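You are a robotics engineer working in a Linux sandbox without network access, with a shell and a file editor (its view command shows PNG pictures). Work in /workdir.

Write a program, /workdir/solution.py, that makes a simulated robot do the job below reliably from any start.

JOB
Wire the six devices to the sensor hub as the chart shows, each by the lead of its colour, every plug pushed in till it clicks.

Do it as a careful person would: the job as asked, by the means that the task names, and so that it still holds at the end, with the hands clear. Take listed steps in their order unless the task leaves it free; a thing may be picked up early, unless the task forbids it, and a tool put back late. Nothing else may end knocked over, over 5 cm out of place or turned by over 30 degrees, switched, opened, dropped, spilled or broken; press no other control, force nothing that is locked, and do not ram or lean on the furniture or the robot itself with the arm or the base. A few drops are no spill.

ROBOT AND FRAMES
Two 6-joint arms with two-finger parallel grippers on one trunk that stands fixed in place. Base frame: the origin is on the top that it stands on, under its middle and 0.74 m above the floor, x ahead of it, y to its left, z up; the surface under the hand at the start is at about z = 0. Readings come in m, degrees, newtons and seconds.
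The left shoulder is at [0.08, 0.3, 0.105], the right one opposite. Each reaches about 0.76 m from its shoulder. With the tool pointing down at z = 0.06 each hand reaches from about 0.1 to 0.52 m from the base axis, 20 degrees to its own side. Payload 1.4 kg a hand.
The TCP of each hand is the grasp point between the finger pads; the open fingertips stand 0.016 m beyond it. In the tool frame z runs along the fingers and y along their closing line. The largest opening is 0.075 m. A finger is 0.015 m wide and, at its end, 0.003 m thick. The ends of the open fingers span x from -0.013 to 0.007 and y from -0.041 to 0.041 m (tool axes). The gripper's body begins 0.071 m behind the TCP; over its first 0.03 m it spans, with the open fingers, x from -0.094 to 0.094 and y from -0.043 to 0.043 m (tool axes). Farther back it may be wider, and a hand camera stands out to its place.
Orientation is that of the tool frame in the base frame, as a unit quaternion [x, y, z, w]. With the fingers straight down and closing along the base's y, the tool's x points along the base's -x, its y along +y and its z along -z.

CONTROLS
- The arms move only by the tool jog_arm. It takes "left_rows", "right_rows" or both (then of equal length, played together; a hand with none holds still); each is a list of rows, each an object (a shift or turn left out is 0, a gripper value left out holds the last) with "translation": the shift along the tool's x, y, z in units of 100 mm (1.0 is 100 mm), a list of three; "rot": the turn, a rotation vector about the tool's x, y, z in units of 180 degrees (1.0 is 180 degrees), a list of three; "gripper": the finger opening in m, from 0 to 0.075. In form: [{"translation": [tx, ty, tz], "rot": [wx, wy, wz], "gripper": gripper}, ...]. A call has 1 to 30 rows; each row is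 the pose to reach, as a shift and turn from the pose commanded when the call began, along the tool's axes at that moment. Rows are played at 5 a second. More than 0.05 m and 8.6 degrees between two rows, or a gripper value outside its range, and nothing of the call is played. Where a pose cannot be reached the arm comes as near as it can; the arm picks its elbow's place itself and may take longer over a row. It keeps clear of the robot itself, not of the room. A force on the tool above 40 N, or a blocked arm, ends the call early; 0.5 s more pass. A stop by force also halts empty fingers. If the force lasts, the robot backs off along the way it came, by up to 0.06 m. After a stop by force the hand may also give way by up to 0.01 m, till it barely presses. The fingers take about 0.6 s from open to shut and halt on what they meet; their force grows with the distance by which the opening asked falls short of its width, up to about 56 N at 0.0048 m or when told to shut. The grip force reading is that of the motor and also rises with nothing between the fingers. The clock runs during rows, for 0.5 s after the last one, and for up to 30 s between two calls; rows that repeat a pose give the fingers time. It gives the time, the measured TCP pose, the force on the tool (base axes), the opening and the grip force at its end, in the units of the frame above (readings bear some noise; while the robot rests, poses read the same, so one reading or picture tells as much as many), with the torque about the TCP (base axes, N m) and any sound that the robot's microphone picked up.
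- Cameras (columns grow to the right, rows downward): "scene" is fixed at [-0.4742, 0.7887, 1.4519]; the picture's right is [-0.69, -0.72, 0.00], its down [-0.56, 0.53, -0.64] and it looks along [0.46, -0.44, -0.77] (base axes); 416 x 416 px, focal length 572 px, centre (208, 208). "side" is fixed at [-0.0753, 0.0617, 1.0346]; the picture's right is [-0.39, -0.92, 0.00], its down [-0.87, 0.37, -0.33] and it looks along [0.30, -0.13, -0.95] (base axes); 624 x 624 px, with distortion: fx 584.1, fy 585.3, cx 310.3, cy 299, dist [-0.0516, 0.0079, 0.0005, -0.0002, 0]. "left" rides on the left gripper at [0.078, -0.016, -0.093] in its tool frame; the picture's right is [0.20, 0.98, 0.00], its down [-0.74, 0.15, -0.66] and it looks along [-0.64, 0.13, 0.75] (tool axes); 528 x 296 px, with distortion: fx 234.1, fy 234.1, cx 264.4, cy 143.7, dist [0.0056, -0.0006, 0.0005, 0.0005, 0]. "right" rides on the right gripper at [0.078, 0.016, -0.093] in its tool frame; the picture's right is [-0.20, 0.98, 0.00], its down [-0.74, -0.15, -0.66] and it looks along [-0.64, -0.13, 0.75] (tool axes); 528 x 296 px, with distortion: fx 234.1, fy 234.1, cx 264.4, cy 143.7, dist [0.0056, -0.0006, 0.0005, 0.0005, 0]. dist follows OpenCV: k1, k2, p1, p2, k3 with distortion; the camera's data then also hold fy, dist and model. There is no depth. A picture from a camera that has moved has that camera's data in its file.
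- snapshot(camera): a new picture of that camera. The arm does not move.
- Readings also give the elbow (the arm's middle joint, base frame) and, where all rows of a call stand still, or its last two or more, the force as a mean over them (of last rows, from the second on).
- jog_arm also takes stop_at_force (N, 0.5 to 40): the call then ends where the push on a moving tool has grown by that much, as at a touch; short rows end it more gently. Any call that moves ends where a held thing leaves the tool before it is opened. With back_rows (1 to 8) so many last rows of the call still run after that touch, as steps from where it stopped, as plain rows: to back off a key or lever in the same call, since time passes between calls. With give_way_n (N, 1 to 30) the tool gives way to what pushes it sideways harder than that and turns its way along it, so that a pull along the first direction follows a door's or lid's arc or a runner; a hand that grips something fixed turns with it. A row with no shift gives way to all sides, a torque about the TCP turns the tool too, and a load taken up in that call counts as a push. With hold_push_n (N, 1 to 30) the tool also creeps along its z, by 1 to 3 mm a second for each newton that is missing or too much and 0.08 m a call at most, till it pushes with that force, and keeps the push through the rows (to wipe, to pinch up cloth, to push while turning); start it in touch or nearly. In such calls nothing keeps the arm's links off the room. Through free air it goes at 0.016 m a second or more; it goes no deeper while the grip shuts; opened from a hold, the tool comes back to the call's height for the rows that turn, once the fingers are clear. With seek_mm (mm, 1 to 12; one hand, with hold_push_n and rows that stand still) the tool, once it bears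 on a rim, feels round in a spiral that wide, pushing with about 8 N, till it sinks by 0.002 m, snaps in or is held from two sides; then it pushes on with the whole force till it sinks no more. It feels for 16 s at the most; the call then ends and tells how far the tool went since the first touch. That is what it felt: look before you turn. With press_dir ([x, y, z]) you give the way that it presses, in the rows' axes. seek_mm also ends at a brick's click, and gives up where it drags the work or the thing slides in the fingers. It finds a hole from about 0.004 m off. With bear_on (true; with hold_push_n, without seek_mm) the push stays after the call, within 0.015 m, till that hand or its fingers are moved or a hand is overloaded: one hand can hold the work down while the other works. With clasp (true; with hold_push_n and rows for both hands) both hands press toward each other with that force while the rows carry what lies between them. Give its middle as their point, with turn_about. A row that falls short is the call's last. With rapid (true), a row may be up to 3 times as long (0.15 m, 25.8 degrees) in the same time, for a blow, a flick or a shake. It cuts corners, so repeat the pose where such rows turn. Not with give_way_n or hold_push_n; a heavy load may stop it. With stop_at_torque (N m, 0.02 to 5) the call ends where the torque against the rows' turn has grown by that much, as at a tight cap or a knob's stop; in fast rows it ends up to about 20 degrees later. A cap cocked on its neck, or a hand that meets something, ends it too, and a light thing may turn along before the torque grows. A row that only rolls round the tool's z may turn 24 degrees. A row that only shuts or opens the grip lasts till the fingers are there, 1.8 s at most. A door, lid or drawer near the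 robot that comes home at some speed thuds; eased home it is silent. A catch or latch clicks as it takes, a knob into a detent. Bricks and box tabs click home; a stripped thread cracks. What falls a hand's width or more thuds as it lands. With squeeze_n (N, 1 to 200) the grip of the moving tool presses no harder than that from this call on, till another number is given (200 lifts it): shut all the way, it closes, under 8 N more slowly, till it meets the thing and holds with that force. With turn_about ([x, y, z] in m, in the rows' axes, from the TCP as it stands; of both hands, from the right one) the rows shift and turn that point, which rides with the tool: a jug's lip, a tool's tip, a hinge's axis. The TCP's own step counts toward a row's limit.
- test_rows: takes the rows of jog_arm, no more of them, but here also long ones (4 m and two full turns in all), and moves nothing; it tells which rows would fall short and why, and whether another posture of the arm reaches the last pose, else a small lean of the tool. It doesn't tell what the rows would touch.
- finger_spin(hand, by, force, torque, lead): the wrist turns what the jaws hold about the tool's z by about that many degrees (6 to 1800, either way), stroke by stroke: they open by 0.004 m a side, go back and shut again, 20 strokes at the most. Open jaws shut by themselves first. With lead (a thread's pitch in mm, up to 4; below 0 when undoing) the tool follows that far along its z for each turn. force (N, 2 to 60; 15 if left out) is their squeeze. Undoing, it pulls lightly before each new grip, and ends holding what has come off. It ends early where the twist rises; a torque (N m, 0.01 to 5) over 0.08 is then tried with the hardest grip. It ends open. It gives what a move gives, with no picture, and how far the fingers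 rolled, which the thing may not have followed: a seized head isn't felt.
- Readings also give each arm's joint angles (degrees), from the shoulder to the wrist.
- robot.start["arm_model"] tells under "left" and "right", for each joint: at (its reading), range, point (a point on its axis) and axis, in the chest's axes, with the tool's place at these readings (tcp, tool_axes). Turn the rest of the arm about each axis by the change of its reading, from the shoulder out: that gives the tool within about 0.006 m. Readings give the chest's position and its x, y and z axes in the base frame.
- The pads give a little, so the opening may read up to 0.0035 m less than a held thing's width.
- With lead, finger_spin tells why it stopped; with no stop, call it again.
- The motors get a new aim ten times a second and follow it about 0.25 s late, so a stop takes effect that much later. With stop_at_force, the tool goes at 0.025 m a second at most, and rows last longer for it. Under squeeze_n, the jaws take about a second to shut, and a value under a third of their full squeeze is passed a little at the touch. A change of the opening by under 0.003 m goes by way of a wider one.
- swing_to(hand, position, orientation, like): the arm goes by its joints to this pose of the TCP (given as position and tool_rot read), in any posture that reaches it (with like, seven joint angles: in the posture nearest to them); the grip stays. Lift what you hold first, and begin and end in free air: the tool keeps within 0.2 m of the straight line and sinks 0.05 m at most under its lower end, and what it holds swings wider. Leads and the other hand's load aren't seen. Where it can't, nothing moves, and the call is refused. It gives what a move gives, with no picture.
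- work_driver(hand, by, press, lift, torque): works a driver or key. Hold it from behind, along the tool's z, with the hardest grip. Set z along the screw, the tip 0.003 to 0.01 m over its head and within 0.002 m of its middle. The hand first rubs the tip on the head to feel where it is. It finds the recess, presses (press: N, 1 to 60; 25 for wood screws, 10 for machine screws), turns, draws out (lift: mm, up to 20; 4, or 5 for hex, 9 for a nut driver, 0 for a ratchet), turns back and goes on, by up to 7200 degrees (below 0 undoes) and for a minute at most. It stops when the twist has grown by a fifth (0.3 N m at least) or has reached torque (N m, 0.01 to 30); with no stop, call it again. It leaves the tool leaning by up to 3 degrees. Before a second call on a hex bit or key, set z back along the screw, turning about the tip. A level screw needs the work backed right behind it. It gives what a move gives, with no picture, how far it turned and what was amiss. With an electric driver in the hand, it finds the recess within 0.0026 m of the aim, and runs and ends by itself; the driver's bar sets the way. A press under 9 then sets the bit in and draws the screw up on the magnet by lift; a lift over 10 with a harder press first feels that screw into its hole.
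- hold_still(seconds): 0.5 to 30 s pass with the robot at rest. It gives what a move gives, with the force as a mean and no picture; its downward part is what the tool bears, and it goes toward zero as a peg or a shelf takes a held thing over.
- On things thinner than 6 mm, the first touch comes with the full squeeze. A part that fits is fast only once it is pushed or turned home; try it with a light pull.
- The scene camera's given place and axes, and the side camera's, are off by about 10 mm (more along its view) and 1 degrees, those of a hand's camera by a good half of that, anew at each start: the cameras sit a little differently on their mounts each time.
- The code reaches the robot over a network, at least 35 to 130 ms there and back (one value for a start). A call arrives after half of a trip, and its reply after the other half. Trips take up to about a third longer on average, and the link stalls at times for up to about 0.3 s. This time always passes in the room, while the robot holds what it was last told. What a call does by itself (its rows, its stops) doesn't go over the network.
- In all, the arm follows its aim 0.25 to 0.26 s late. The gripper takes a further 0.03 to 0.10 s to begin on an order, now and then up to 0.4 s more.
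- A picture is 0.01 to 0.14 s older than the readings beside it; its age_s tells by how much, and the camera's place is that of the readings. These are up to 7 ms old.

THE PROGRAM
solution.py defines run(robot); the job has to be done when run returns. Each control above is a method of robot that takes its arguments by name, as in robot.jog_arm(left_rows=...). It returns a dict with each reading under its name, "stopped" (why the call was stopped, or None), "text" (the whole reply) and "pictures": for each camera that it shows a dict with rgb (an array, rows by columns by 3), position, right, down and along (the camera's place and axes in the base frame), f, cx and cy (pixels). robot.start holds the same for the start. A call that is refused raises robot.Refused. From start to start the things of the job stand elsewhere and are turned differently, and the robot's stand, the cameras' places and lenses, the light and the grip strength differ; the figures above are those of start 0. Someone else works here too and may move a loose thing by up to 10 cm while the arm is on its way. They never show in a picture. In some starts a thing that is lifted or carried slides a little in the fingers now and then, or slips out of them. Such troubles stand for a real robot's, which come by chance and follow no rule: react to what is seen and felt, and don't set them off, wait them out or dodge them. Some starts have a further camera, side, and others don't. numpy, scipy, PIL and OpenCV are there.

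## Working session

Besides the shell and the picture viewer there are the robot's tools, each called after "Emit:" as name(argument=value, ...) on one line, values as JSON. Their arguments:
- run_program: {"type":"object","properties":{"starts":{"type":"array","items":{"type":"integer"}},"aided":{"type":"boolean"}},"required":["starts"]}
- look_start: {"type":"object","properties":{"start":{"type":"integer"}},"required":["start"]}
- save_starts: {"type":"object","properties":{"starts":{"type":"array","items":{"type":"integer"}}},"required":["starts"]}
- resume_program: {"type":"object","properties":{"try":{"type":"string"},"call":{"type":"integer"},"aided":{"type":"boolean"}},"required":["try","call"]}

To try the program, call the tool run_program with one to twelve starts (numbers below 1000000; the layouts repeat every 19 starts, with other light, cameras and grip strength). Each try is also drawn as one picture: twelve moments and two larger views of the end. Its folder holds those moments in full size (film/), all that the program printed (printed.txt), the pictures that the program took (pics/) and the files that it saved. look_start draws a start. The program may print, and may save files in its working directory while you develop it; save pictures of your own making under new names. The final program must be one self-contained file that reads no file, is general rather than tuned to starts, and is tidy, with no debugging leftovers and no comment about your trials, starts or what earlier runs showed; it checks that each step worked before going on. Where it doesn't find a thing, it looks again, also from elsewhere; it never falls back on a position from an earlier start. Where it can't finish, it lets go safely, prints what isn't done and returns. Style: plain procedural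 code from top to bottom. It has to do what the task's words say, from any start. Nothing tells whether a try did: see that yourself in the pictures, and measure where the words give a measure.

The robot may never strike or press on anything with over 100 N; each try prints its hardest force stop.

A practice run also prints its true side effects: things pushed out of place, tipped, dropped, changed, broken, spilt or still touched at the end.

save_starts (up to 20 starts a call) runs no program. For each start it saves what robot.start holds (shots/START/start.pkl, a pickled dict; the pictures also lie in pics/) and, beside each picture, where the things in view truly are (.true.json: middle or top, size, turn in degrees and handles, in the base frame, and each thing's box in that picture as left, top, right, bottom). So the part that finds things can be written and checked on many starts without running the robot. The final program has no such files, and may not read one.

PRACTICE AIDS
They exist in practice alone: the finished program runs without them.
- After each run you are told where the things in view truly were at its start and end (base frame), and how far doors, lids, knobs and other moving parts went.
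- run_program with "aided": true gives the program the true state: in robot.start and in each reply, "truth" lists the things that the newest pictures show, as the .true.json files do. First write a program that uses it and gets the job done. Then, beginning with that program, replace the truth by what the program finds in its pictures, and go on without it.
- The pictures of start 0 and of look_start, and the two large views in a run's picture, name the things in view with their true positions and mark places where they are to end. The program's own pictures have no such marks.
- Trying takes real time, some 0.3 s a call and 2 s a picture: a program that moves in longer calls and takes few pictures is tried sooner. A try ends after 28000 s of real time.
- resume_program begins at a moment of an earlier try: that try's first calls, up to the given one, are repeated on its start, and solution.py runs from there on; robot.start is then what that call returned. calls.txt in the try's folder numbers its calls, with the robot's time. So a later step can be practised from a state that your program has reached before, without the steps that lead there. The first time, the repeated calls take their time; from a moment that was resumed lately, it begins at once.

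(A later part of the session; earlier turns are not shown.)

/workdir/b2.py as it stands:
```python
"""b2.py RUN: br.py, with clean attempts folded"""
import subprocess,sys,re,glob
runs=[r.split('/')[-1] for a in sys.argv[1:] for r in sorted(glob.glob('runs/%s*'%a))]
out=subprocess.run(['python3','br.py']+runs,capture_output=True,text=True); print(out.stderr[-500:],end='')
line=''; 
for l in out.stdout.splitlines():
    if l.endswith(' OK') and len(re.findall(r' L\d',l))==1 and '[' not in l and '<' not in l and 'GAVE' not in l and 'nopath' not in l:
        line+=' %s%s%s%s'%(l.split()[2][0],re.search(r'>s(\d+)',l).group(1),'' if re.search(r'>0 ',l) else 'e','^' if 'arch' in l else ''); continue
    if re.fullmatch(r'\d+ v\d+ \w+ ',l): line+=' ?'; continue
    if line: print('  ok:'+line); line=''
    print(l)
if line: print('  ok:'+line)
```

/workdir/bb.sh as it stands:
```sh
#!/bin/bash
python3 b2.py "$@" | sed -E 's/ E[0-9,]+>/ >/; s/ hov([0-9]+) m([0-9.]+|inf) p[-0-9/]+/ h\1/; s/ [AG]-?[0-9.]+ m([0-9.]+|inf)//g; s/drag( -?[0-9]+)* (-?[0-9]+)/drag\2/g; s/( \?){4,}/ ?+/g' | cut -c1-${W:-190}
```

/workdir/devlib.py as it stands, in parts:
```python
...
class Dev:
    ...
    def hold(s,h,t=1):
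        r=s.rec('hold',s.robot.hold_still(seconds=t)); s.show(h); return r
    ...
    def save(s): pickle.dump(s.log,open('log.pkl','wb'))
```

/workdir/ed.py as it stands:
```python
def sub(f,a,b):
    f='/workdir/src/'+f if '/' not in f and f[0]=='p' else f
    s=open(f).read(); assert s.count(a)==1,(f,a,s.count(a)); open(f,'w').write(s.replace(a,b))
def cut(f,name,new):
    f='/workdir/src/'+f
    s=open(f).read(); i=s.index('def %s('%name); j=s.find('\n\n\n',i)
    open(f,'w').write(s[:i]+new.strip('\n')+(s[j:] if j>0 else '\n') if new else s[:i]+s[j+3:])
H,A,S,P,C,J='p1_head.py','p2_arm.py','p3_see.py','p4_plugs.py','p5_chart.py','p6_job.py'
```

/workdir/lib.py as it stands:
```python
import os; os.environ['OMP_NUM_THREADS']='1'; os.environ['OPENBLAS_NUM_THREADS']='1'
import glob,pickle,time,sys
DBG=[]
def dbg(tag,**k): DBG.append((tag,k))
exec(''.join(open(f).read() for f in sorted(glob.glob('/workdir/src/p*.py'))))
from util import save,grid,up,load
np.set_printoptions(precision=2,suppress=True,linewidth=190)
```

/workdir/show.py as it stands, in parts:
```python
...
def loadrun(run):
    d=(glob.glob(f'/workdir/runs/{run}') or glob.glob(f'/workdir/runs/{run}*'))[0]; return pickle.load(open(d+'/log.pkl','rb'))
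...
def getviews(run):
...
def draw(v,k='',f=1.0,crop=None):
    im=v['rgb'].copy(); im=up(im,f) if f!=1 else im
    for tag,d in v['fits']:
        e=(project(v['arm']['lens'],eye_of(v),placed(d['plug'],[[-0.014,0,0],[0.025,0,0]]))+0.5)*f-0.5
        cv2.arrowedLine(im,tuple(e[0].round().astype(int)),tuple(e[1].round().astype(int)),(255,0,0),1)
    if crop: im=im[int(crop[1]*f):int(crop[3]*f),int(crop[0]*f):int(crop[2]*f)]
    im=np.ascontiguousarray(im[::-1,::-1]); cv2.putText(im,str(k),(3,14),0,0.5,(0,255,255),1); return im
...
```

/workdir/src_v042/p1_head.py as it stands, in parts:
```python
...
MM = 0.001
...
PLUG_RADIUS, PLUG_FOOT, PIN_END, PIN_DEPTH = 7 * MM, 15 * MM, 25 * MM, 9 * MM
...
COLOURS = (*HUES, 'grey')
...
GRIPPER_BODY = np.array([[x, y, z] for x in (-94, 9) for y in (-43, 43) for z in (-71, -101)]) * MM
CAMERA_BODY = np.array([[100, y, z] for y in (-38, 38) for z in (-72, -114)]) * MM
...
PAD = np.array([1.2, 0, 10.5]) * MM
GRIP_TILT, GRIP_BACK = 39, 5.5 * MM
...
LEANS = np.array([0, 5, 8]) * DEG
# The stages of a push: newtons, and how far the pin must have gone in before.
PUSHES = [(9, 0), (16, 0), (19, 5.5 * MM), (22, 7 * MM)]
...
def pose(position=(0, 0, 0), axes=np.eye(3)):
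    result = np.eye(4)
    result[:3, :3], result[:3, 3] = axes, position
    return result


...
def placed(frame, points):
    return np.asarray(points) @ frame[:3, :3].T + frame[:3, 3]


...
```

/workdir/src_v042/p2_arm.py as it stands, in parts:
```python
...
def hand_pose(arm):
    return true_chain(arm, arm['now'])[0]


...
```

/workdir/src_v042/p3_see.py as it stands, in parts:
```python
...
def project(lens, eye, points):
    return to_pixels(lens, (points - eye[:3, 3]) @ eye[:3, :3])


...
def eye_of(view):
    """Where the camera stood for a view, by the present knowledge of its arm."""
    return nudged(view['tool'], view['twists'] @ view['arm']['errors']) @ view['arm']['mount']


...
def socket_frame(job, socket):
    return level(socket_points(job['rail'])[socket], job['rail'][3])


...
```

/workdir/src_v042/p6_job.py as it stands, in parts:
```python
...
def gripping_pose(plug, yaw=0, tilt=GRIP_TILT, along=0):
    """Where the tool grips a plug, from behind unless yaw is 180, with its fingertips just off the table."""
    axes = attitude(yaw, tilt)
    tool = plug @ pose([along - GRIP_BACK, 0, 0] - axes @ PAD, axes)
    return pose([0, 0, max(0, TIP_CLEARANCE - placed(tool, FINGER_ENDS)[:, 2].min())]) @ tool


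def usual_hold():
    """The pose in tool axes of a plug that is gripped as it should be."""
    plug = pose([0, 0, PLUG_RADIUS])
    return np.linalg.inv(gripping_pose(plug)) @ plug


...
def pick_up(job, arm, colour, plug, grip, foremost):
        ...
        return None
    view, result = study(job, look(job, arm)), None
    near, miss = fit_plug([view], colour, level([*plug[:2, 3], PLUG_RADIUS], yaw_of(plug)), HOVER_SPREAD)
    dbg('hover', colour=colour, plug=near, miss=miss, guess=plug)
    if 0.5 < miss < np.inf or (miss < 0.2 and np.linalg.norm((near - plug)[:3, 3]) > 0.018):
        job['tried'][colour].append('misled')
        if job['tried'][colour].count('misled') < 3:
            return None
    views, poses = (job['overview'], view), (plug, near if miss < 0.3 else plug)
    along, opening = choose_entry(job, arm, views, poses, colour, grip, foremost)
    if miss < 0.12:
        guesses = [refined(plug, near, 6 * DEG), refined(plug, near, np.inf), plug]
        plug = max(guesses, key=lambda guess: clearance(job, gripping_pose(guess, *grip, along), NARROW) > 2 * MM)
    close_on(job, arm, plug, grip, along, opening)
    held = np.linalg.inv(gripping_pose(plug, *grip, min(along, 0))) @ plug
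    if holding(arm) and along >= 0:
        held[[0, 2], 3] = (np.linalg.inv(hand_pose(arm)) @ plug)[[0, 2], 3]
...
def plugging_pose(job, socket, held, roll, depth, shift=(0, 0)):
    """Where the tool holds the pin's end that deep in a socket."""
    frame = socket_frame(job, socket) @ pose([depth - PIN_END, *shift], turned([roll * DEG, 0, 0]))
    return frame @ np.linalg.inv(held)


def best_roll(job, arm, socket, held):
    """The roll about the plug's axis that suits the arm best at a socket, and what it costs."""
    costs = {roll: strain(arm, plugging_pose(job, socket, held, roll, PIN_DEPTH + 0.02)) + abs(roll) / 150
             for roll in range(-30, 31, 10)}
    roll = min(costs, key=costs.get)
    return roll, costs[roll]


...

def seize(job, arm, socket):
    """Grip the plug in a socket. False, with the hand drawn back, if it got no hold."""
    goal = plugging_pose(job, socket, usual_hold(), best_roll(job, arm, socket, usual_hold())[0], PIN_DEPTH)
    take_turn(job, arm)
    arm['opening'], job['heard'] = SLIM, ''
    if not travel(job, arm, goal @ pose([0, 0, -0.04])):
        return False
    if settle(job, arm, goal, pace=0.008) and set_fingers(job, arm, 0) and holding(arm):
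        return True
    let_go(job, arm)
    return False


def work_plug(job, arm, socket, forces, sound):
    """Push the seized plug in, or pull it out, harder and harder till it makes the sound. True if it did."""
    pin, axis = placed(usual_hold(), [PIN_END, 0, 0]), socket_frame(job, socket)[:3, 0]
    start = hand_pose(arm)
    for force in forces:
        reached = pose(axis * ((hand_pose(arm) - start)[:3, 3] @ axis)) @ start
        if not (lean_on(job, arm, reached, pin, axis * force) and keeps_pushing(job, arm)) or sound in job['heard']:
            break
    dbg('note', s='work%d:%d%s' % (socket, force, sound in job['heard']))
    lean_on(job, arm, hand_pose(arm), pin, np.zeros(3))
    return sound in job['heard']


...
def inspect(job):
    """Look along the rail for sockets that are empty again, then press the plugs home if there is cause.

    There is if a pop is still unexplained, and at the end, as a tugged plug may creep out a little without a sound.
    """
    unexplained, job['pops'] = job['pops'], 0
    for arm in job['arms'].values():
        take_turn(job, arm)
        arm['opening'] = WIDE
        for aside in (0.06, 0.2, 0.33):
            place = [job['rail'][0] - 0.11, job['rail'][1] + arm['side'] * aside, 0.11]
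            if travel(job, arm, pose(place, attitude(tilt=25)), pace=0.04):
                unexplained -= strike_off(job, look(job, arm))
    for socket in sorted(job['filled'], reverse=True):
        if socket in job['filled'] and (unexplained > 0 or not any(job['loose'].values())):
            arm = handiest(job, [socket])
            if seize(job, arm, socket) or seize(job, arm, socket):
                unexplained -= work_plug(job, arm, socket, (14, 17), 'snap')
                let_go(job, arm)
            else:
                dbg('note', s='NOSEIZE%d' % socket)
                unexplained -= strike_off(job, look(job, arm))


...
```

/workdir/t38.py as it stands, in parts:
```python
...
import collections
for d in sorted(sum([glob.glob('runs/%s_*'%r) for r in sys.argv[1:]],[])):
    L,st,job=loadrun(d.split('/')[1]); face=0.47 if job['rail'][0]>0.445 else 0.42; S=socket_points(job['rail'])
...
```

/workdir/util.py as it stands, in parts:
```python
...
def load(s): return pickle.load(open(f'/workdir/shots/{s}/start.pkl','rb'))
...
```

```bash
cd /workdir && python3 - <<'E'
from ed import *
cut(J,'usual_hold','''
def usual_hold(tilt=GRIP_TILT):
    """The pose in tool axes of a plug that is gripped as it should be."""
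    plug = pose([0, 0, PLUG_RADIUS])
    return np.linalg.inv(gripping_pose(plug, tilt=tilt)) @ plug
''')
sub(J,'''def seize(job, arm, socket):
    """Grip the plug in a socket. False, with the hand drawn back, if it got no hold."""
    goal = plugging_pose(job, socket, usual_hold(), best_roll(job, arm, socket, usual_hold())[0], PIN_DEPTH)
''','''def seize(job, arm, socket, tilt=GRIP_TILT):
    """Grip the plug in a socket. False, with the hand drawn back, if it got no hold."""
    goal = plugging_pose(job, socket, usual_hold(tilt), best_roll(job, arm, socket, usual_hold(tilt))[0], PIN_DEPTH)
''')
sub(J,'''    pin, axis = placed(usual_hold(), [PIN_END, 0, 0]), socket_frame(job, socket)[:3, 0]
    start = hand_pose(arm)
''','''    start, axis = hand_pose(arm), socket_frame(job, socket)[:3, 0]
    pin = PAD + (GRIP_BACK + PIN_END) * axis @ start[:3, :3]
''')
sub(J,'''            if seize(job, arm, socket) or seize(job, arm, socket):
                unexplained -= work_plug(job, arm, socket, (14, 17), 'snap')''','''            if any(seize(job, arm, socket, tilt) for tilt in PRESS_TILTS):
                unexplained -= work_plug(job, arm, socket, (13, 15), 'snap')''')
sub(H,'''# The stages of a push''','''# The hand's tilts, try by try, for pressing a seated plug home. Leaning back keeps it off the tall devices.
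PRESS_TILTS = (44, GRIP_TILT)
# The stages of a push''')
E
python3 -c "
from lib import *
for t in (39,44):
    h=usual_hold(t); print(placed(h,[PIN_END,0,0])*1000,(PAD+(GRIP_BACK+PIN_END)*h[:3,0])*1000)
    tool=pose([0,0,0.035])@np.linalg.inv(h); print(placed(tool,CAMERA_BODY)*1000, placed(tool,GRIPPER_BODY)[:2]*1000)
"
W=200 ./bb.sh 042_start75 042_start76 042_start181 042_start184 042_start182 | cut -c1-200
```

```text
[-21.17   0.    31.35] [-22.5    0.    29.69]
[[-134.2   -38.     39.06]
 [-160.63  -38.     71.7 ]
 [-134.2    38.     39.06]
 [-160.63   38.     71.7 ]] [[ 17.19 -43.   160.37]
 [ -1.68 -43.   183.69]]
[-19.22   0.    33.26] [-20.74   0.    31.69]
[[-133.88  -38.     27.9 ]
 [-163.06  -38.     58.11]
 [-133.88   38.     27.9 ]
 [-163.06   38.     58.11]] [[  6.37 -43.   161.94]
 [-14.47 -43.   183.52]]
== 042_start75  chart 0.27 1.00  plan y3 g4 g0 o2 y1 p7 b9 b5 g10 g8 p11 o6
  ok: y3 o2 p7 b9
220 v36 purp 428,-2 y-8 m0.01 >s11 r ASIDE h37 >0 down(356,-246,8,0) STRESS >s5 SWAP <pop> work9:-19True LIFT(-197,-177) L40:1/5/12 OK
  ok: ? ?
350 v43 blue 314,-169 y-9 m0.08 >s9 r h44 >0 down(380,-150,8,-5)
374 v46 gree 401,-372 y-63 m0.02|358,-369 y-103 m0.04 >s10 r h47 >0 L50:1/3/5 L52:4/7/14 OK
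  ok: g8^
519 v58 purp 314,-226 y-74 m0.02 >s11 r h59 >0 L62:2/5/7 L64:5/9/15 OK
591 v65 grey 378,180 y35 m0.04|354,237 y34 m0.06 >s4 l h66 >0 down(361,79,11,0)
623 v68 grey 366,76 y12 m0.04|355,237 y38 m0.04 >s4 l h69 >0 down(308,96,11,0)
649 v71 grey 356,237 y38 m0.04|359,106 y14 m0.07 >s4 l h72 >0 down(333,322,9,0)
682 v74 grey 400,243 y7 m0.04|335,332 y14 m0.05 >s0 l h75 >0 L78:7/10/13 [715 blocked] GAVE/10 L80:5/7/9 L81:5/7/9 L82:6/10/12/15 [767 blocked]/11 L84:5/7/9 L85:5/7/8 down(398,390,9,0)
823 v86 grey 398,389 y8 m0.08|442,234 y-24 m0.18 >s0 l h87 >0 L90:11/14/16 L92:9/11/14 L93:11/14/16 L94:9/12/14 L96:9/12/14 L97:9/11/14 down(396,464,6,0)
966 v98 grey 393,458 y38 m0.05|444,232 y-33 m0.21 >s0 l h99 >0 L102:5/7/10 L104:6/8/10 L105:6/9/14/19 OK
1047 v106 grey 444,236 y-27 m0.15 >s4 l h107 >-17 drag3 down(357,310,8,0)
1083 v108 oran 455,287 y-59 m0.02 NO GRIP
1086 v109 oran 455,288 y-59 m0.02 NO GRIP >s6 SWAP <pop> work2:-15True LIFT(217,217) L111:2/7/14 OK
1166 v112 oran 394,301 y69 m0.23 >s2 l h113 >26 SNAGGED NOGRIP 12.9 drag2
1194 v115 oran 399,258 y62 m0.20 >s2 l h116
  ok: g4
1251 v122 oran 442,207 y35 m0.01 >s2 l h123 >-17 drag1 down(325,204,7,0) [1286 F 45 N]
1290 v124 oran 325,210 y-48 m0.15 >s2 l h125 >-17 drag2 down(307,77,11,0)
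1331 v126 oran 377,195 y48 m0.16 >s2 l h127
1340 v128 yell 347,265 y-152 m0.02 >s1 l(180, 20) h129 >0 down(379,285,9,-77)
1380 v131 yell 387,129 y-101 m0.25 >s1 l h132
1391 v133 yell 387,131 y-97 m0.27
1394 v134 yell 393,214 y59 m0.29
  ok: ? y1
1452 v141 oran 302,196 y-34 m0.16 >s2 l h142 >42 NOGRIP 0.0
1474 v143 blue 402,-192 y-59 m0.01 >s9 l h144 >0 L147:3/6/9/11/13 L149:4/9/17 OK
1547 v150 oran 292,170 y-18 m0.24
1549 v151 oran 293,171 y-18 m0.20 >s2 l h152 >0 L155:-3/-0/4/10 OK [1615 F 40 N] work11:17False work10:17False work9:17False work8:17False work7:17False work6:17False work5:17False work4:17False work3
== 042_start76  chart 0.27 0.96  plan y3 g4 o2 y1 p7 o6 g0 b9 b5 g10 p11 g8
  ok: y3 g4
126 v26 grey 361,227 y25 m0.04 >s0 l ASIDE h27 >0 down(313,245,8,0)
154 v29 oran 334,371 y12 m0.01|347,308 y11 m0.01 >s2 l h30 >0 L33:1/5/12 OK STRESS >s1 SWAP <pop> work3:-19True LIFT(129,149) L35:1/4/10 [257 blocked] GAVE/9 OK
  ok: y3 p7
347 v46 oran 345,375 y40 m0.01 >s6 l h47 >0 arch6 L50:0/3/5 L52:2/6/13 OK
  ok: g0 b9
528 v63 blue 296,-312 y-47 m0.01 >s5 r h64 >-17 drag1 down(312,-242,7,0)
  ok: b5^
641 v70 gree 343,-394 y21 m0.08|333,-379 y2 m0.11 >s10 r h71 >-30 drag2 REACH TUG2/3 drag REACH -27 REACH -39
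  ok: g10
703 v77 gree 383,-299 y-28 m0.04 >s8 r h78 >-30 drag11 NOGRIP 0.9 STRESS >s11 SWAP <pop> work7:-15True LIFT(-73,-73) L80:5/8/15 OK
  ok: p7
838 v86 gree 387,-312 y-51 m0.02 >s8 r h87 >-45 drag8 NOGRIP 2.2 drag12
  ok: ? ?
872 v90 gree 403,-298 y-75 m0.05 NO GRIP
  ok: ? ?
885 v93 gree 403,-297 y-75 m0.05 NO GRIP >s8 SWAP <pop> work10:-15True LIFT(-283,-263) <pop> L95:3/5/7 L97:2/6/13 OK EMPTY11
  ok: g10 ?+
1079 v114 purp 192,-315 y-102 m0.04 >s11 l(0, 39) h115 >-30 drag-2 down(262,-294,10,-52)
1127 v116 purp 260,-296 y-68 m0.02 >s11 r h117 >0 L120:4/7/15 OK work11:17False work10:17False work9:17False work8:17False work7:17False work6:17False work5:17False work4:17False work3:17False work2:1
== 042_start181  chart 0.26 0.99  plan o2 g0 y3 g4 y1 o6 p7 b9 b5 g10 g8 p11
  ok: o2
100 v21 oran 395,350 y34 m0.01 >s6 l ASIDE h22 >0 down(355,368,8,0)
130 v24 grey 357,146 y-3 m0.04|344,198 y-1 m0.04 >s0 l h25 >0 L28:1/4/11 [161 blocked]/10 OK
  ok: y3 g4 y1
295 v44 oran 397,375 y73 m0.04 >s6 l h45 >0 SNAGGED NOGRIP 12.5 drag5
317 v47 oran 400,348 y70 m0.03 >s6 l h48 >-17 drag0 down(395,407,8,0)
359 v49 oran 437,420 y37 m0.01 >s6 l h50 >-30 drag0 down(327,389,6,0) [391 F 40 N]
395 v51 oran 320,417 y54 m0.01 >s6 l h52 >0 L55:-4/4/8/9/10 L57:1/4/6 L58:2/4/6 L59:1/4/6 L61:3/7/14 OK
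  ok: p7
554 v67 purp 431,-202 y10 m0.01 >s11 r ASIDE h68 >-30 drag-0 down(368,-269,17,0)
  ok: b9 b5
664 v79 purp 375,-307 y-47 m0.01 >s11 r ASIDE h80 >0 down(332,-327,10,0)
696 v82 gree 391,-364 y10 m0.02|401,-428 y10 m0.02 >s10 r h83 >0 L86:0/3/8/14 OK STRESS >s8 SWAP <pop> work10:-15True LIFT(-320,-320) L88:1/4/9/15 OK
802 v89 gree 340,-364 y-57 m0.01 >s10 r h90 >0 arch5 L93:0/4/9/14 OK STRESS >s11 SWAP <pop> work7:-15True LIFT(-115,-95) L95:-1/2/8 [934 F 41 N]/8 OK
941 v96 purp 320,-126 y136 m0.32 >s7 r(0, 5) h97 >42 NOGRIP 4.2 drag1
  ok: ? ? ?
990 v101 purp 300,-161 y47 m0.02 >s7 r h102 >0 down(336,-357,9,0)
  ok: ?
1028 v105 purp 276,-318 y136 m0.01 >s7 r(180, 5) h106 >0 down(361,-279,10,68)
1065 v108 purp 352,-296 y102 m0.01 >s7 r(0, 5) h109 >0 down(267,-472,8,0)
1106 v111 purp 257,-453 y52 m0.02 >s7 r(0, 5) h112 >0 down(358,-473,13,0)
1138 v114 purp 351,-472 y3 m0.04 >s7 r h115 >0 L118:3/5/7 L120:7/10/16 OK [1237 F 43 N] work11:17False work10:17False work9:17False work8:17False work7:17False work6:17False work5:17False work4:17Fals
== 042_start184  chart 0.27 0.99  plan y3 g4 g0 o2 y1 p7 b9 g10 g8 p11 b5 o6
  ok: y3 o2
145 v25 yell 423,-79 y-8 m0.01 >s1 l ASIDE h26 >0 down(271,80,11,-8)
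  ok: p7 ?
227 v34 grey 388,116 y24 m0.04 >s4 l h35 >-45 drag10 NOGRIP 3.2 drag-0
  ok: b9 b5 g10 g8 p11
472 v61 grey 432,38 y155 m0.28 NO GRIP
475 v62 grey 432,39 y158 m0.28
482 v63 grey 391,154 y32 m0.03|440,35 y7 m0.04 >s4 l h64 >-65 drag11 NOGRIP 2.7 drag5
509 v65 grey 446,50 y9 m0.01 >s4 l h66 >-30 drag-1 down(362,-20,10,0)
552 v67 grey 385,149 y33 m0.02|363,-18 y-1 m0.13 >s4 l h68 >0 L71:8/9/12 L73:8/10/12 L74:8/10/12 L75:9/11/14 L77:8/10/12 L78:7/9/12 down(362,62,12,0)
  ok: g4 o6^
872 v89 grey 350,57 y110 m0.05 >s0 r(0, 39) h90 >26 down(274,154,9,0)
927 v92 yell 334,107 y36 m0.01 >s1 l h93 >0 arch6 L96:3/7/14 [996 blocked] GAVE/13 OK
1002 v97 grey 288,135 y74 m0.20 >s0 r(0, 39) h98 >-17 NOGRIP 0.0
1026 v99 grey 281,148 y88 m0.20 >s0 r(0, 39) h100 >0 down(336,166,8,0)
1072 v102 grey 338,162 y27 m0.20 >s0 l h103
1080 v104 grey 337,162 y25 m0.17 >s0 l h105
1087 v106 grey 337,162 y26 m0.19 >s0 l h107 >0 L110:12/14/17 L112:10/13/21 [1148 F 40 N]/18 L113:17/19/22 L114:18/20/22 L116:8/19/23 [1201 F 40 N]/19 L117:18/20/22 down(361,244,10,0)
1242 v118 grey 346,250 y-16 m0.05 >s0 l h119 >0 L122:7/10/13 [1278 blocked]/12 OK [1313 F 46 N] work11:17False work10:17False work9:17False work8:17False work7:17False work6:17False work5:17False work
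== 042_start182  chart 0.22 1.00  plan y3 g4 o2 y1 p7 b9 g10 p11 b5 o6 g0 g8
  ok: y3
105 v21 grey 371,216 y0 m0.03|371,280 y1 m0.04 >s4 l h22 >0 L25:1/3/7/13 [137 blocked] GAVE/10 OK
143 v26 oran 356,394 y5 m0.01|362,330 y5 m0.01 >s2 l h27 >-17 drag1 down(394,247,10,0)
  ok: o2
213 v33 grey 385,327 y36 m0.03 >s0 l ASIDE h34 >0 down(354,308,9,0)
  ok: y1^ p7
368 v46 blue 399,-165 y22 m0.01 >s5 r ASIDE h47 >0 down(311,-23,13,0)
398 v49 blue 362,-76 y29 m0.01 >s9 r h50 >0 L53:1/4/11 OK STRESS >s5 SWAP <pop> work9:-15True LIFT(-146,-146) L55:3/6/9/10/12 L57:2/7/11/16 OK
539 v58 blue 367,-112 y-41 m0.01 >s9 l h59 >0 L62:-0/2/5/7/9 L64:1/5/9/14 OK
  ok: g10
651 v70 gree 427,-351 y-12 m0.01 >s8 r h71 >0 L74:-0/4/12 OK STRESS >s11 SWAP <pop> work7:-19True LIFT(-10,-10) L76:2/6/13 OK
  ok: ? ?
784 v79 purp 297,-32 y76 m0.04 >s7 r h80 >0 L83:3/9/16 OK STRESS >s6 SWAP <pop> work2:-19True LIFT(267,247) L85:5/8/15 OK
916 v86 oran 319,258 y56 m0.02 >s2 l h87 >0 L90:4/6/11/17 OK STRESS >s0 SWAP <pop> work4:-15True LIFT(143,123) L92:3/7/14 OK
1044 v93 grey 411,131 y-26 m0.06 >s4 l h94 >0 L97:3/7/15 OK [1108 F 44 N] work11:17False work10:17False work9:17False work8:17False work7:17False work6:17False work5:17False work4:17False work3:17Fals
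```

```bash
cd /workdir && cat show.py | head -80; cat > t39.py <<'E'
# per pick-up that went to a socket: error of the believed plug pose at the first line-up, pushes needed
from show import *
import collections
rows=[]
for d in sorted(sum([glob.glob('runs/%s_*'%r) for r in sys.argv[1:]],[])):
    L,st,job=loadrun(d.split('/')[1]); cur=None; n=-1; last=None
    for tag,t,c,k,tr in L:
        if tr: last=tr
        if tag=='look': n+=1
        if tag=='search': nv=n; fits=k['plugs']
        if tag=='choice':
            m=[m for p,m in fits if np.allclose(p,k['plug'])]
            ts=[q for q in last or [] if q['name']==k['colour']+' plug']
            e0=min([(k['plug'][:3,3]-q['centre']) for q in ts],key=np.linalg.norm)@k['plug'][:3,:3] if ts and m else np.full(3,np.nan)
            cur=dict(run=d[6:].replace('_start',':'),col=k['colour'],view=nv,miss=m[0] if m else -1,e0=e0,n=0,ok=False,t=t)
        if tag=='hover': cur['hmiss']=k['miss']
        if tag=='lined':
            if cur['n']==0:
                ts=[q for q in last if q['name']==cur['col']+' plug']
                e=min([(k['plug'][:3,3]-q['centre']) for q in ts],key=np.linalg.norm) if ts else np.full(3,np.nan)
                cur['e']=e if np.linalg.norm(e)<0.04 else np.full(3,np.nan); rows.append(cur)
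            cur['n']+=1
        if tag=='filled': cur['ok']=True
pickle.dump(rows,open('t39.pkl','wb'))
for col in COLOURS:
    R=[r for r in rows if r['col']==col and r['miss']>=0]; E=np.array([r['e'] for r in R])/MM; E0=np.array([r['e0'] for r in R])/MM
    print(col,len(R),'ok',sum(r['ok'] for r in R),'first',sum(r['ok'] and r['n']==1 for r in R),'pushes %.2f'%np.mean([r['n'] for r in R]),'mean',np.nanmean(E,0),'sd',np.nanstd(E,0),'overview',np.nanmedian(E0,0),np.nanstd(E0.clip(-20,20),0))
for r in rows:
    if not r['ok'] or r['n']>3: print(r['run'],'%4.0f'%r['t'],r['col'],'v%d'%r['view'],'m%.2f h%.2f'%(r['miss'],r.get('hmiss',-1)),'over',r['e0']/MM,'lined',r['e']/MM,r['n'],r['ok'])
E
python3 t39.py 037 038 041 042
```

```text
"""show.py RUN [from to]: digest of a dev log"""
from lib import *
def loadrun(run):
    d=(glob.glob(f'/workdir/runs/{run}') or glob.glob(f'/workdir/runs/{run}*'))[0]; return pickle.load(open(d+'/log.pkl','rb'))
def P(T): return '%.0f,%.0f,%.1f y%.0f p%.0f'%(*(T[:3,3]*1e3),yaw_of(T)/DEG,np.arcsin(T[2,0])/DEG)
def tr(truth,col,T):
    ts=[t for t in truth or [] if t['name']==col+' plug']
    if not ts: return ''
    t=min(ts,key=lambda t:np.linalg.norm(t['centre']-T[:3,3])); return ' err %s y%.0f tilt%s'%(((T[:3,3]-t['centre'])*1e3).round(1),(yaw_of(T)/DEG-t['yaw'])%180-90,t['tilt'])
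def digest(run,t0=0,t1=1e9,skip=('move','reply','look','sockets','extra')):
    L,st,job=loadrun(run); col=''; n=-1
    for tag,t,c,d,truth in L:
        if tag=='look': n+=1
        col=d.get('colour',col)
        if not t0<=t<=t1: continue
        if tag=='reply':
            ex={k[:60]:str(v)[:60] for k,v in d['extra'].items() if not k.startswith('stop') and not (k=='heard' and v=='snap')}
            if d['stopped'] or ex: print('%.0f'%t,c,'REPLY',(d['stopped'] or '')[:85],ex or '',d['left_ft_force'] if d['stopped'] else '',d['right_ft_force'] if d['stopped'] else '')
        if tag=='stopped':
            if not d['why']: print('%.0f'%t,c,'OUT OF REACH',d['text'][-150:])
            continue
        if tag in skip: continue
        h='%.0f c%d v%d %s'%(t,c,n,tag)
        if tag=='move': print(h,d['arm'][0],(d['goal'][:3,3]*1e3).round(),'off',(d['off'][:3]*1e3).round(1),(d['off'][3:]/DEG).round(1),'rest',d['rest'],'T' if d['touching'] else '')
        elif tag=='sockets': print(h,{int(k):tuple((v[1:]*1e3).round(1).tolist()) for k,v in d['offsets'].items()},(d['rail'][:2]*1e3).round(1))
        elif tag=='search': print(h,col,[P(p)+' m%.2f'%m+tr(truth,col,p) for p,m in d['plugs']])
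        elif tag in('hover','joint'): print(h,P(d['plug']),'m%.2f'%d['miss'],tr(truth,col,d['plug']))
        elif tag=='held': print(h,(d['held'][:3,3]*1e3).round(1),'p%.1f'%(np.arctan2(d['held'][2,0],-d['held'][0,0])/DEG),'y%.1f'%(d['held'][1,0]/DEG),'m%.2f'%d['miss'],tr(truth,col,d['plug']))
        elif tag=='lined': print(h,d['socket'],((d['tip']-d['target'])*1e3).round(1),'roll',d['roll'],tr(truth,col,d['plug']))
        elif tag=='push': print(h,d['force'],(d['tip']*1e3).round(1),d['heard'].strip())
        elif tag=='choice': print(h,col,d['socket'],P(d['plug']))
        elif tag=='tips': print(h,d['arm'],(d['shift']*1e3).round(1),d['miss'].round(1))
        elif tag=='grip': print(h,d['gap'],d['ok'])
        elif tag=='no path': print(h,(d['goal'][:3,3]*1e3).round())
        else: print(h,{k:(v.round(3).tolist() if isinstance(v,np.ndarray) else v) for k,v in d.items()})
def getviews(run):
    L,st,job=loadrun(run); V=[]
    for tag,t,c,d,truth in L:
        if tag=='look':
            arm=dict(job['arms'][d['arm']],errors=d['errors'],mount=d['mount'])
            V.append(dict(arm=arm,rgb=cv2.imdecode(np.frombuffer(d['png'],np.uint8),1),tool=d['tool'],twists=d['twists'],gap=d['gap'],rail=d['rail'],truth=truth,t=t,fits=[],hand=hand_mask(arm,d['gap'])))
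        elif V and tag in('hover','held'): V[-1]['fits'].append((tag,d))
        elif V and tag=='search': V[-1]['fits']+=[(tag,dict(plug=p,miss=m,colour=d['colour'])) for p,m in d['plugs']]
    return V,job
def draw(v,k='',f=1.0,crop=None):
    im=v['rgb'].copy(); im=up(im,f) if f!=1 else im
    for tag,d in v['fits']:
        e=(project(v['arm']['lens'],eye_of(v),placed(d['plug'],[[-0.014,0,0],[0.025,0,0]]))+0.5)*f-0.5
        cv2.arrowedLine(im,tuple(e[0].round().astype(int)),tuple(e[1].round().astype(int)),(255,0,0),1)
    if crop: im=im[int(crop[1]*f):int(crop[3]*f),int(crop[0]*f):int(crop[2]*f)]
    im=np.ascontiguousarray(im[::-1,::-1]); cv2.putText(im,str(k),(3,14),0,0.5,(0,255,255),1); return im
if __name__=='__main__':
    a=sys.argv
    if len(a)>2 and a[2]=='v':
        V,job=getviews(a[1]); save('t',grid([draw(V[int(k)],k) for k in a[3:]],2 if len(a)<9 else 3))
    elif len(a)>4: digest(a[1],float(a[2]),float(a[3]),skip=a[4].split(','))
    else: digest(a[1],*map(float,a[2:4]))
orange 96 ok 96 first 84 pushes 1.25 mean [-1.85  0.36 -0.11] sd [2.67 2.9  1.13] overview [-1.67  0.82 -0.02] [2.55 2.85 0.39]
yellow 99 ok 98 first 90 pushes 1.14 mean [-1.92  0.35 -0.46] sd [2.89 2.92 1.18] overview [-2.15 -0.72 -0.  ] [2.59 2.88 0.78]
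green 97 ok 97 first 94 pushes 1.05 mean [-2.27 -0.73 -0.84] sd [2.77 2.79 1.09] overview [-2.23 -1.61 -0.09] [3.23 2.79 0.37]
blue 98 ok 97 first 89 pushes 1.11 mean [-1.96 -0.6  -0.28] sd [3.15 2.93 1.11] overview [-2.21 -1.05 -0.05] [3.07 2.99 0.67]
purple 101 ok 97 first 83 pushes 1.34 mean [nan nan nan] sd [nan nan nan] overview [ -26.72 -140.55  -27.14] [0. 0. 0.]
grey 106 ok 96 first 89 pushes 1.39 mean [-0.55  0.3  -1.01] sd [4.96 3.11 1.9 ] overview [-1.58  0.68 -0.09] [4.67 3.14 2.16]
37:104  830 purple v87 m0.02 h0.05 over [nan nan nan] lined [nan nan nan] 6 False
37:162   59 orange v16 m0.01 h0.01 over [ 0.65  1.03 -0.03] lined [-0.58  1.64  0.57] 4 True
37:162  341 orange v48 m0.03 h0.01 over [2.82 1.36 0.46] lined [0.97 2.38 1.17] 5 True
38:173 2342 purple v281 m0.01 h0.01 over [nan nan nan] lined [nan nan nan] 1 False
38:173 2632 purple v321 m-1.00 h-1.00 over [nan nan nan] lined [nan nan nan] 4 True
38:53  915 purple v110 m0.07 h0.22 over [nan nan nan] lined [nan nan nan] 4 True
38:55  492 green v63 m0.01 h0.01 over [ 0.26 -2.49 -0.12] lined [-0.48 -1.56 -1.4 ] 4 True
38:56  739 yellow v90 m0.06 h0.33 over [ 2.24 -0.79 -6.01] lined [ 3.82 -0.21 -6.89] 6 False
38:57  853 purple v93 m0.04 h0.45 over [nan nan nan] lined [nan nan nan] 6 False
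38:58  532 purple v69 m0.01 h0.01 over [nan nan nan] lined [nan nan nan] 5 True
38:59 1126 purple v103 m0.17 h0.21 over [nan nan nan] lined [nan nan nan] 1 False
38:59 1192 purple v103 m-1.00 h-1.00 over [nan nan nan] lined [nan nan nan] 4 True
38:59 2738 purple v263 m-1.00 h-1.00 over [nan nan nan] lined [nan nan nan] 1 False
41:74  781 orange v87 m0.01 h0.01 over [-2.47 -0.89 -0.03] lined [-0.42 -3.49 -1.05] 4 True
41:76 1033 grey v102 m0.11 h0.11 over [17.02 -0.57 -5.95] lined [11.58 -4.07 -4.64] 3 False
41:76 1129 grey v110 m0.22 h0.30 over [14.82 -3.07 -0.15] lined [13.67 -2.05  1.4 ] 4 False
41:76 1545 grey v142 m0.04 h0.31 over [ 3.45 -2.52 -6.18] lined [ 4.77 -4.68 -6.35] 6 False
41:76 1991 grey v181 m0.12 hinf over [13.07 -0.96 -2.02] lined [ 7.97 -9.09 -1.88] 3 False
41:76 2182 grey v195 m0.10 h0.21 over [ 27.33  -6.33 -12.04] lined [19.12 -6.99 -4.83] 1 False
41:76 2248 grey v200 m0.16 h0.13 over [17.73 -2.53 -5.89] lined [24.99 -4.56 -0.11] 2 False
41:80 1028 blue v93 m0.02 h0.01 over [-0.89 -3.81 -0.97] lined [-3.04 -1.47  3.15] 3 False
41:95  792 purple v85 m0.23 h0.01 over [nan nan nan] lined [nan nan nan] 5 True
42:181  395 orange v51 m0.01 h0.02 over [ 2.63  1.33 -0.01] lined [-4.1   1.54  1.06] 5 True
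42:184  552 grey v67 m0.13 h0.42 over [ 5.24  4.83 -6.14] lined [ 6.32  5.49 -6.92] 6 False
42:184 1087 grey v106 m0.19 h0.51 over [  7.36   2.26 -11.06] lined [  6.84   7.23 -11.36] 6 False
42:186  818 purple v88 m0.01 h0.01 over [nan nan nan] lined [nan nan nan] 4 True
42:75  682 grey v74 m0.05 h0.18 over [ 1.41  0.17 -4.11] lined [ 2.7  -0.24 -5.58] 6 False
42:75  823 grey v86 m0.08 h0.26 over [ 3.73 -0.21 -5.03] lined [ 5.47  0.28 -5.73] 6 False/workdir/t39.py:27: RuntimeWarning: Mean of empty slice
  print(col,len(R),'ok',sum(r['ok'] for r in R),'first',sum(r['ok'] and r['n']==1 for r in R),'pushes %.2f'%np.mean([r['n'] for r in R]),'mean',np.nanmean(E,0),'sd',np.nanstd(E,0),'overview',np.nanmedian(E0,0),np.nanstd(E0.clip(-20,20),0))
numpy/lib/_nanfunctions_impl.py:2015: RuntimeWarning: Degrees of freedom <= 0 for slice.
  var = nanvar(a, axis=axis, dtype=dtype, out=out, ddof=ddof,
```

```bash
cd /workdir && python3 - <<'E'
from show import *
rows=pickle.load(open('t39.pkl','rb'))
for name,sel in (('grey',lambda r:r['col']=='grey'),('others',lambda r:r['col']!='grey')):
  for lo,hi in ((0,.06),(.06,.12),(.12,.17),(.17,.3),(.3,1),(1,np.inf+1)):
    R=[r for r in rows if sel(r) and r['miss']>=0 and lo<=r.get('hmiss',-1)<=hi]
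    print(name,lo,hi,len(R),'ok',sum(r['ok'] for r in R),'first',sum(r['ok'] and r['n']==1 for r in R))
ims=[]
for run,k in (('042_start75',74),('042_start75',86),('042_start184',67),('042_start184',106),('041_start76',142)):
    V,job=getviews(run)
    col=[]
    for j in range(3):
        v=V[k+j]; f=[d for tag,d in v['fits']]
        p=min([d['plug'] for d in f],key=lambda p:np.linalg.norm(p[:3,3]-[d for t,d in V[k+1]['fits']][0]['plug'][:3,3]))
        c=project(v['arm']['lens'],eye_of(v),p[:3,3]).round().astype(int); x0,y0=np.clip(c[0]-60,0,528-120),np.clip(c[1]-50,0,296-100)
        col.append(draw(v,'%s:%d'%(run[9:],k+j),3,(x0,y0,x0+120,y0+100)))
    ims.append(np.vstack(col))
save('t',np.hstack(ims))
E
```

```text
grey 0 0.06 32 ok 32 first 27
grey 0.06 0.12 34 ok 33 first 31
grey 0.12 0.17 15 ok 14 first 14
grey 0.17 0.3 17 ok 13 first 13
grey 0.3 1 7 ok 4 first 4
grey 1 inf 1 ok 0 first 0
others 0 0.06 470 ok 467 first 426
others 0.06 0.12 6 ok 6 first 4
others 0.12 0.17 7 ok 7 first 7
others 0.17 0.3 3 ok 2 first 1
others 0.3 1 4 ok 2 first 1
others 1 inf 1 ok 1 first 1
```

View /workdir/v/t.png

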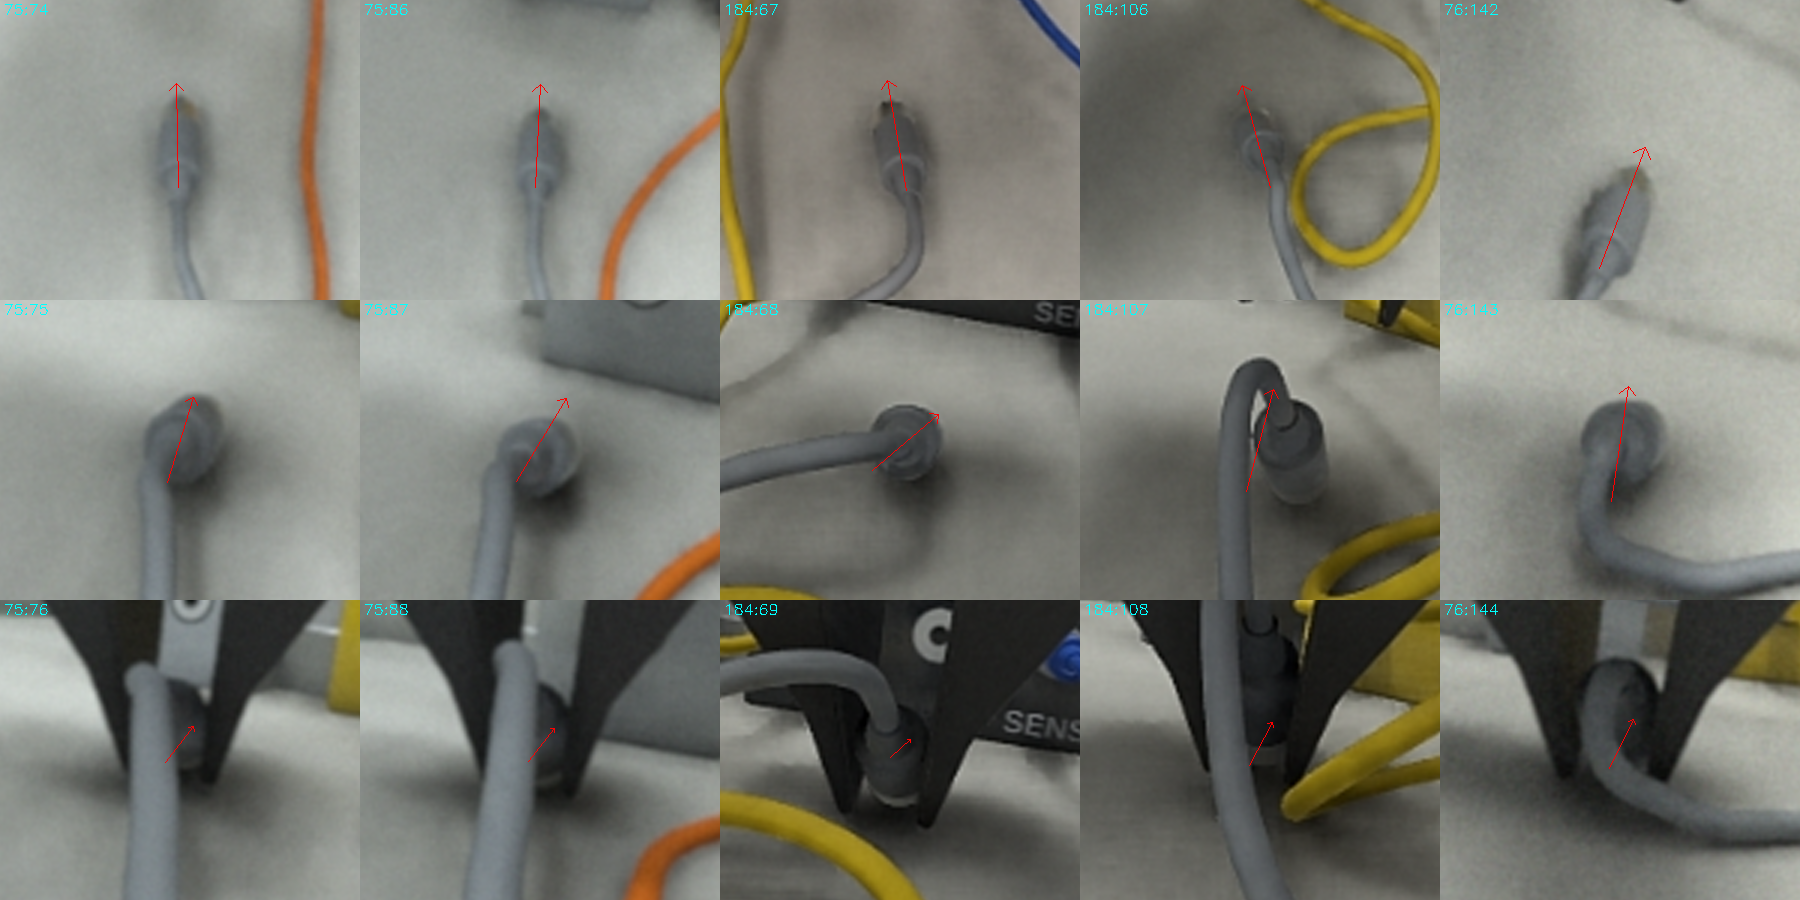

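```bash
cd /workdir && cat > t40.py <<'E'
# collect hover views
from show import *
data=[]
for d in sorted(glob.glob('runs/03[78]_*')+glob.glob('runs/04[12]_*')):
    run=d.split('/')[1]; V,end=getviews(run)
    for k,v in enumerate(V):
        for tag,f in v['fits']:
            if tag!='hover': continue
            ts=[t for t in v['truth'] or [] if t['name']==f['colour']+' plug' and np.linalg.norm(t['centre']-f['guess'][:3,3])<0.025]
            if not ts: continue
            t=min(ts,key=lambda t:np.linalg.norm(t['centre']-f['guess'][:3,3]))
            if not (f['colour']=='grey' or t['centre'][2]>0.0085 or f['miss']>0.06 or k%7==0): continue
            lens=dict(v['arm']['lens']); lens.pop('rays')
            data.append(dict(run=run,k=k,rgb=cv2.imencode('.png',v['rgb'])[1],arm=dict(v['arm'],lens=lens),tool=v['tool'],twists=v['twists'],gap=v['gap'],truth=t,lead=[q for q in v['truth'] if q['name']==f['colour']+' lead'],job=dict(rail=v['rail'],filled={}),f=f))
pickle.dump(data,open('t40.pkl','wb')); print(len(data)); print(data[0]['truth'],data[0]['lead'])
E
python3 t40.py
```

```text
319
{'name': 'grey plug', 'centre': [0.367, 0.169, 0.007], 'size': [0.014, 0.014, 0.05], 'yaw': -94.0, 'tilt': 90, 'foot_top_z': [0.0, 0.014]} [{'name': 'grey lead', 'centre': [0.242, 0.145, 0.003], 'corners': [[0.162, 0.128, 0.002], [0.339, 0.107, 0.007], [0.344, 0.17, 0.007], [0.168, 0.171, 0.002]], 'top_z': 0.007}]
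```

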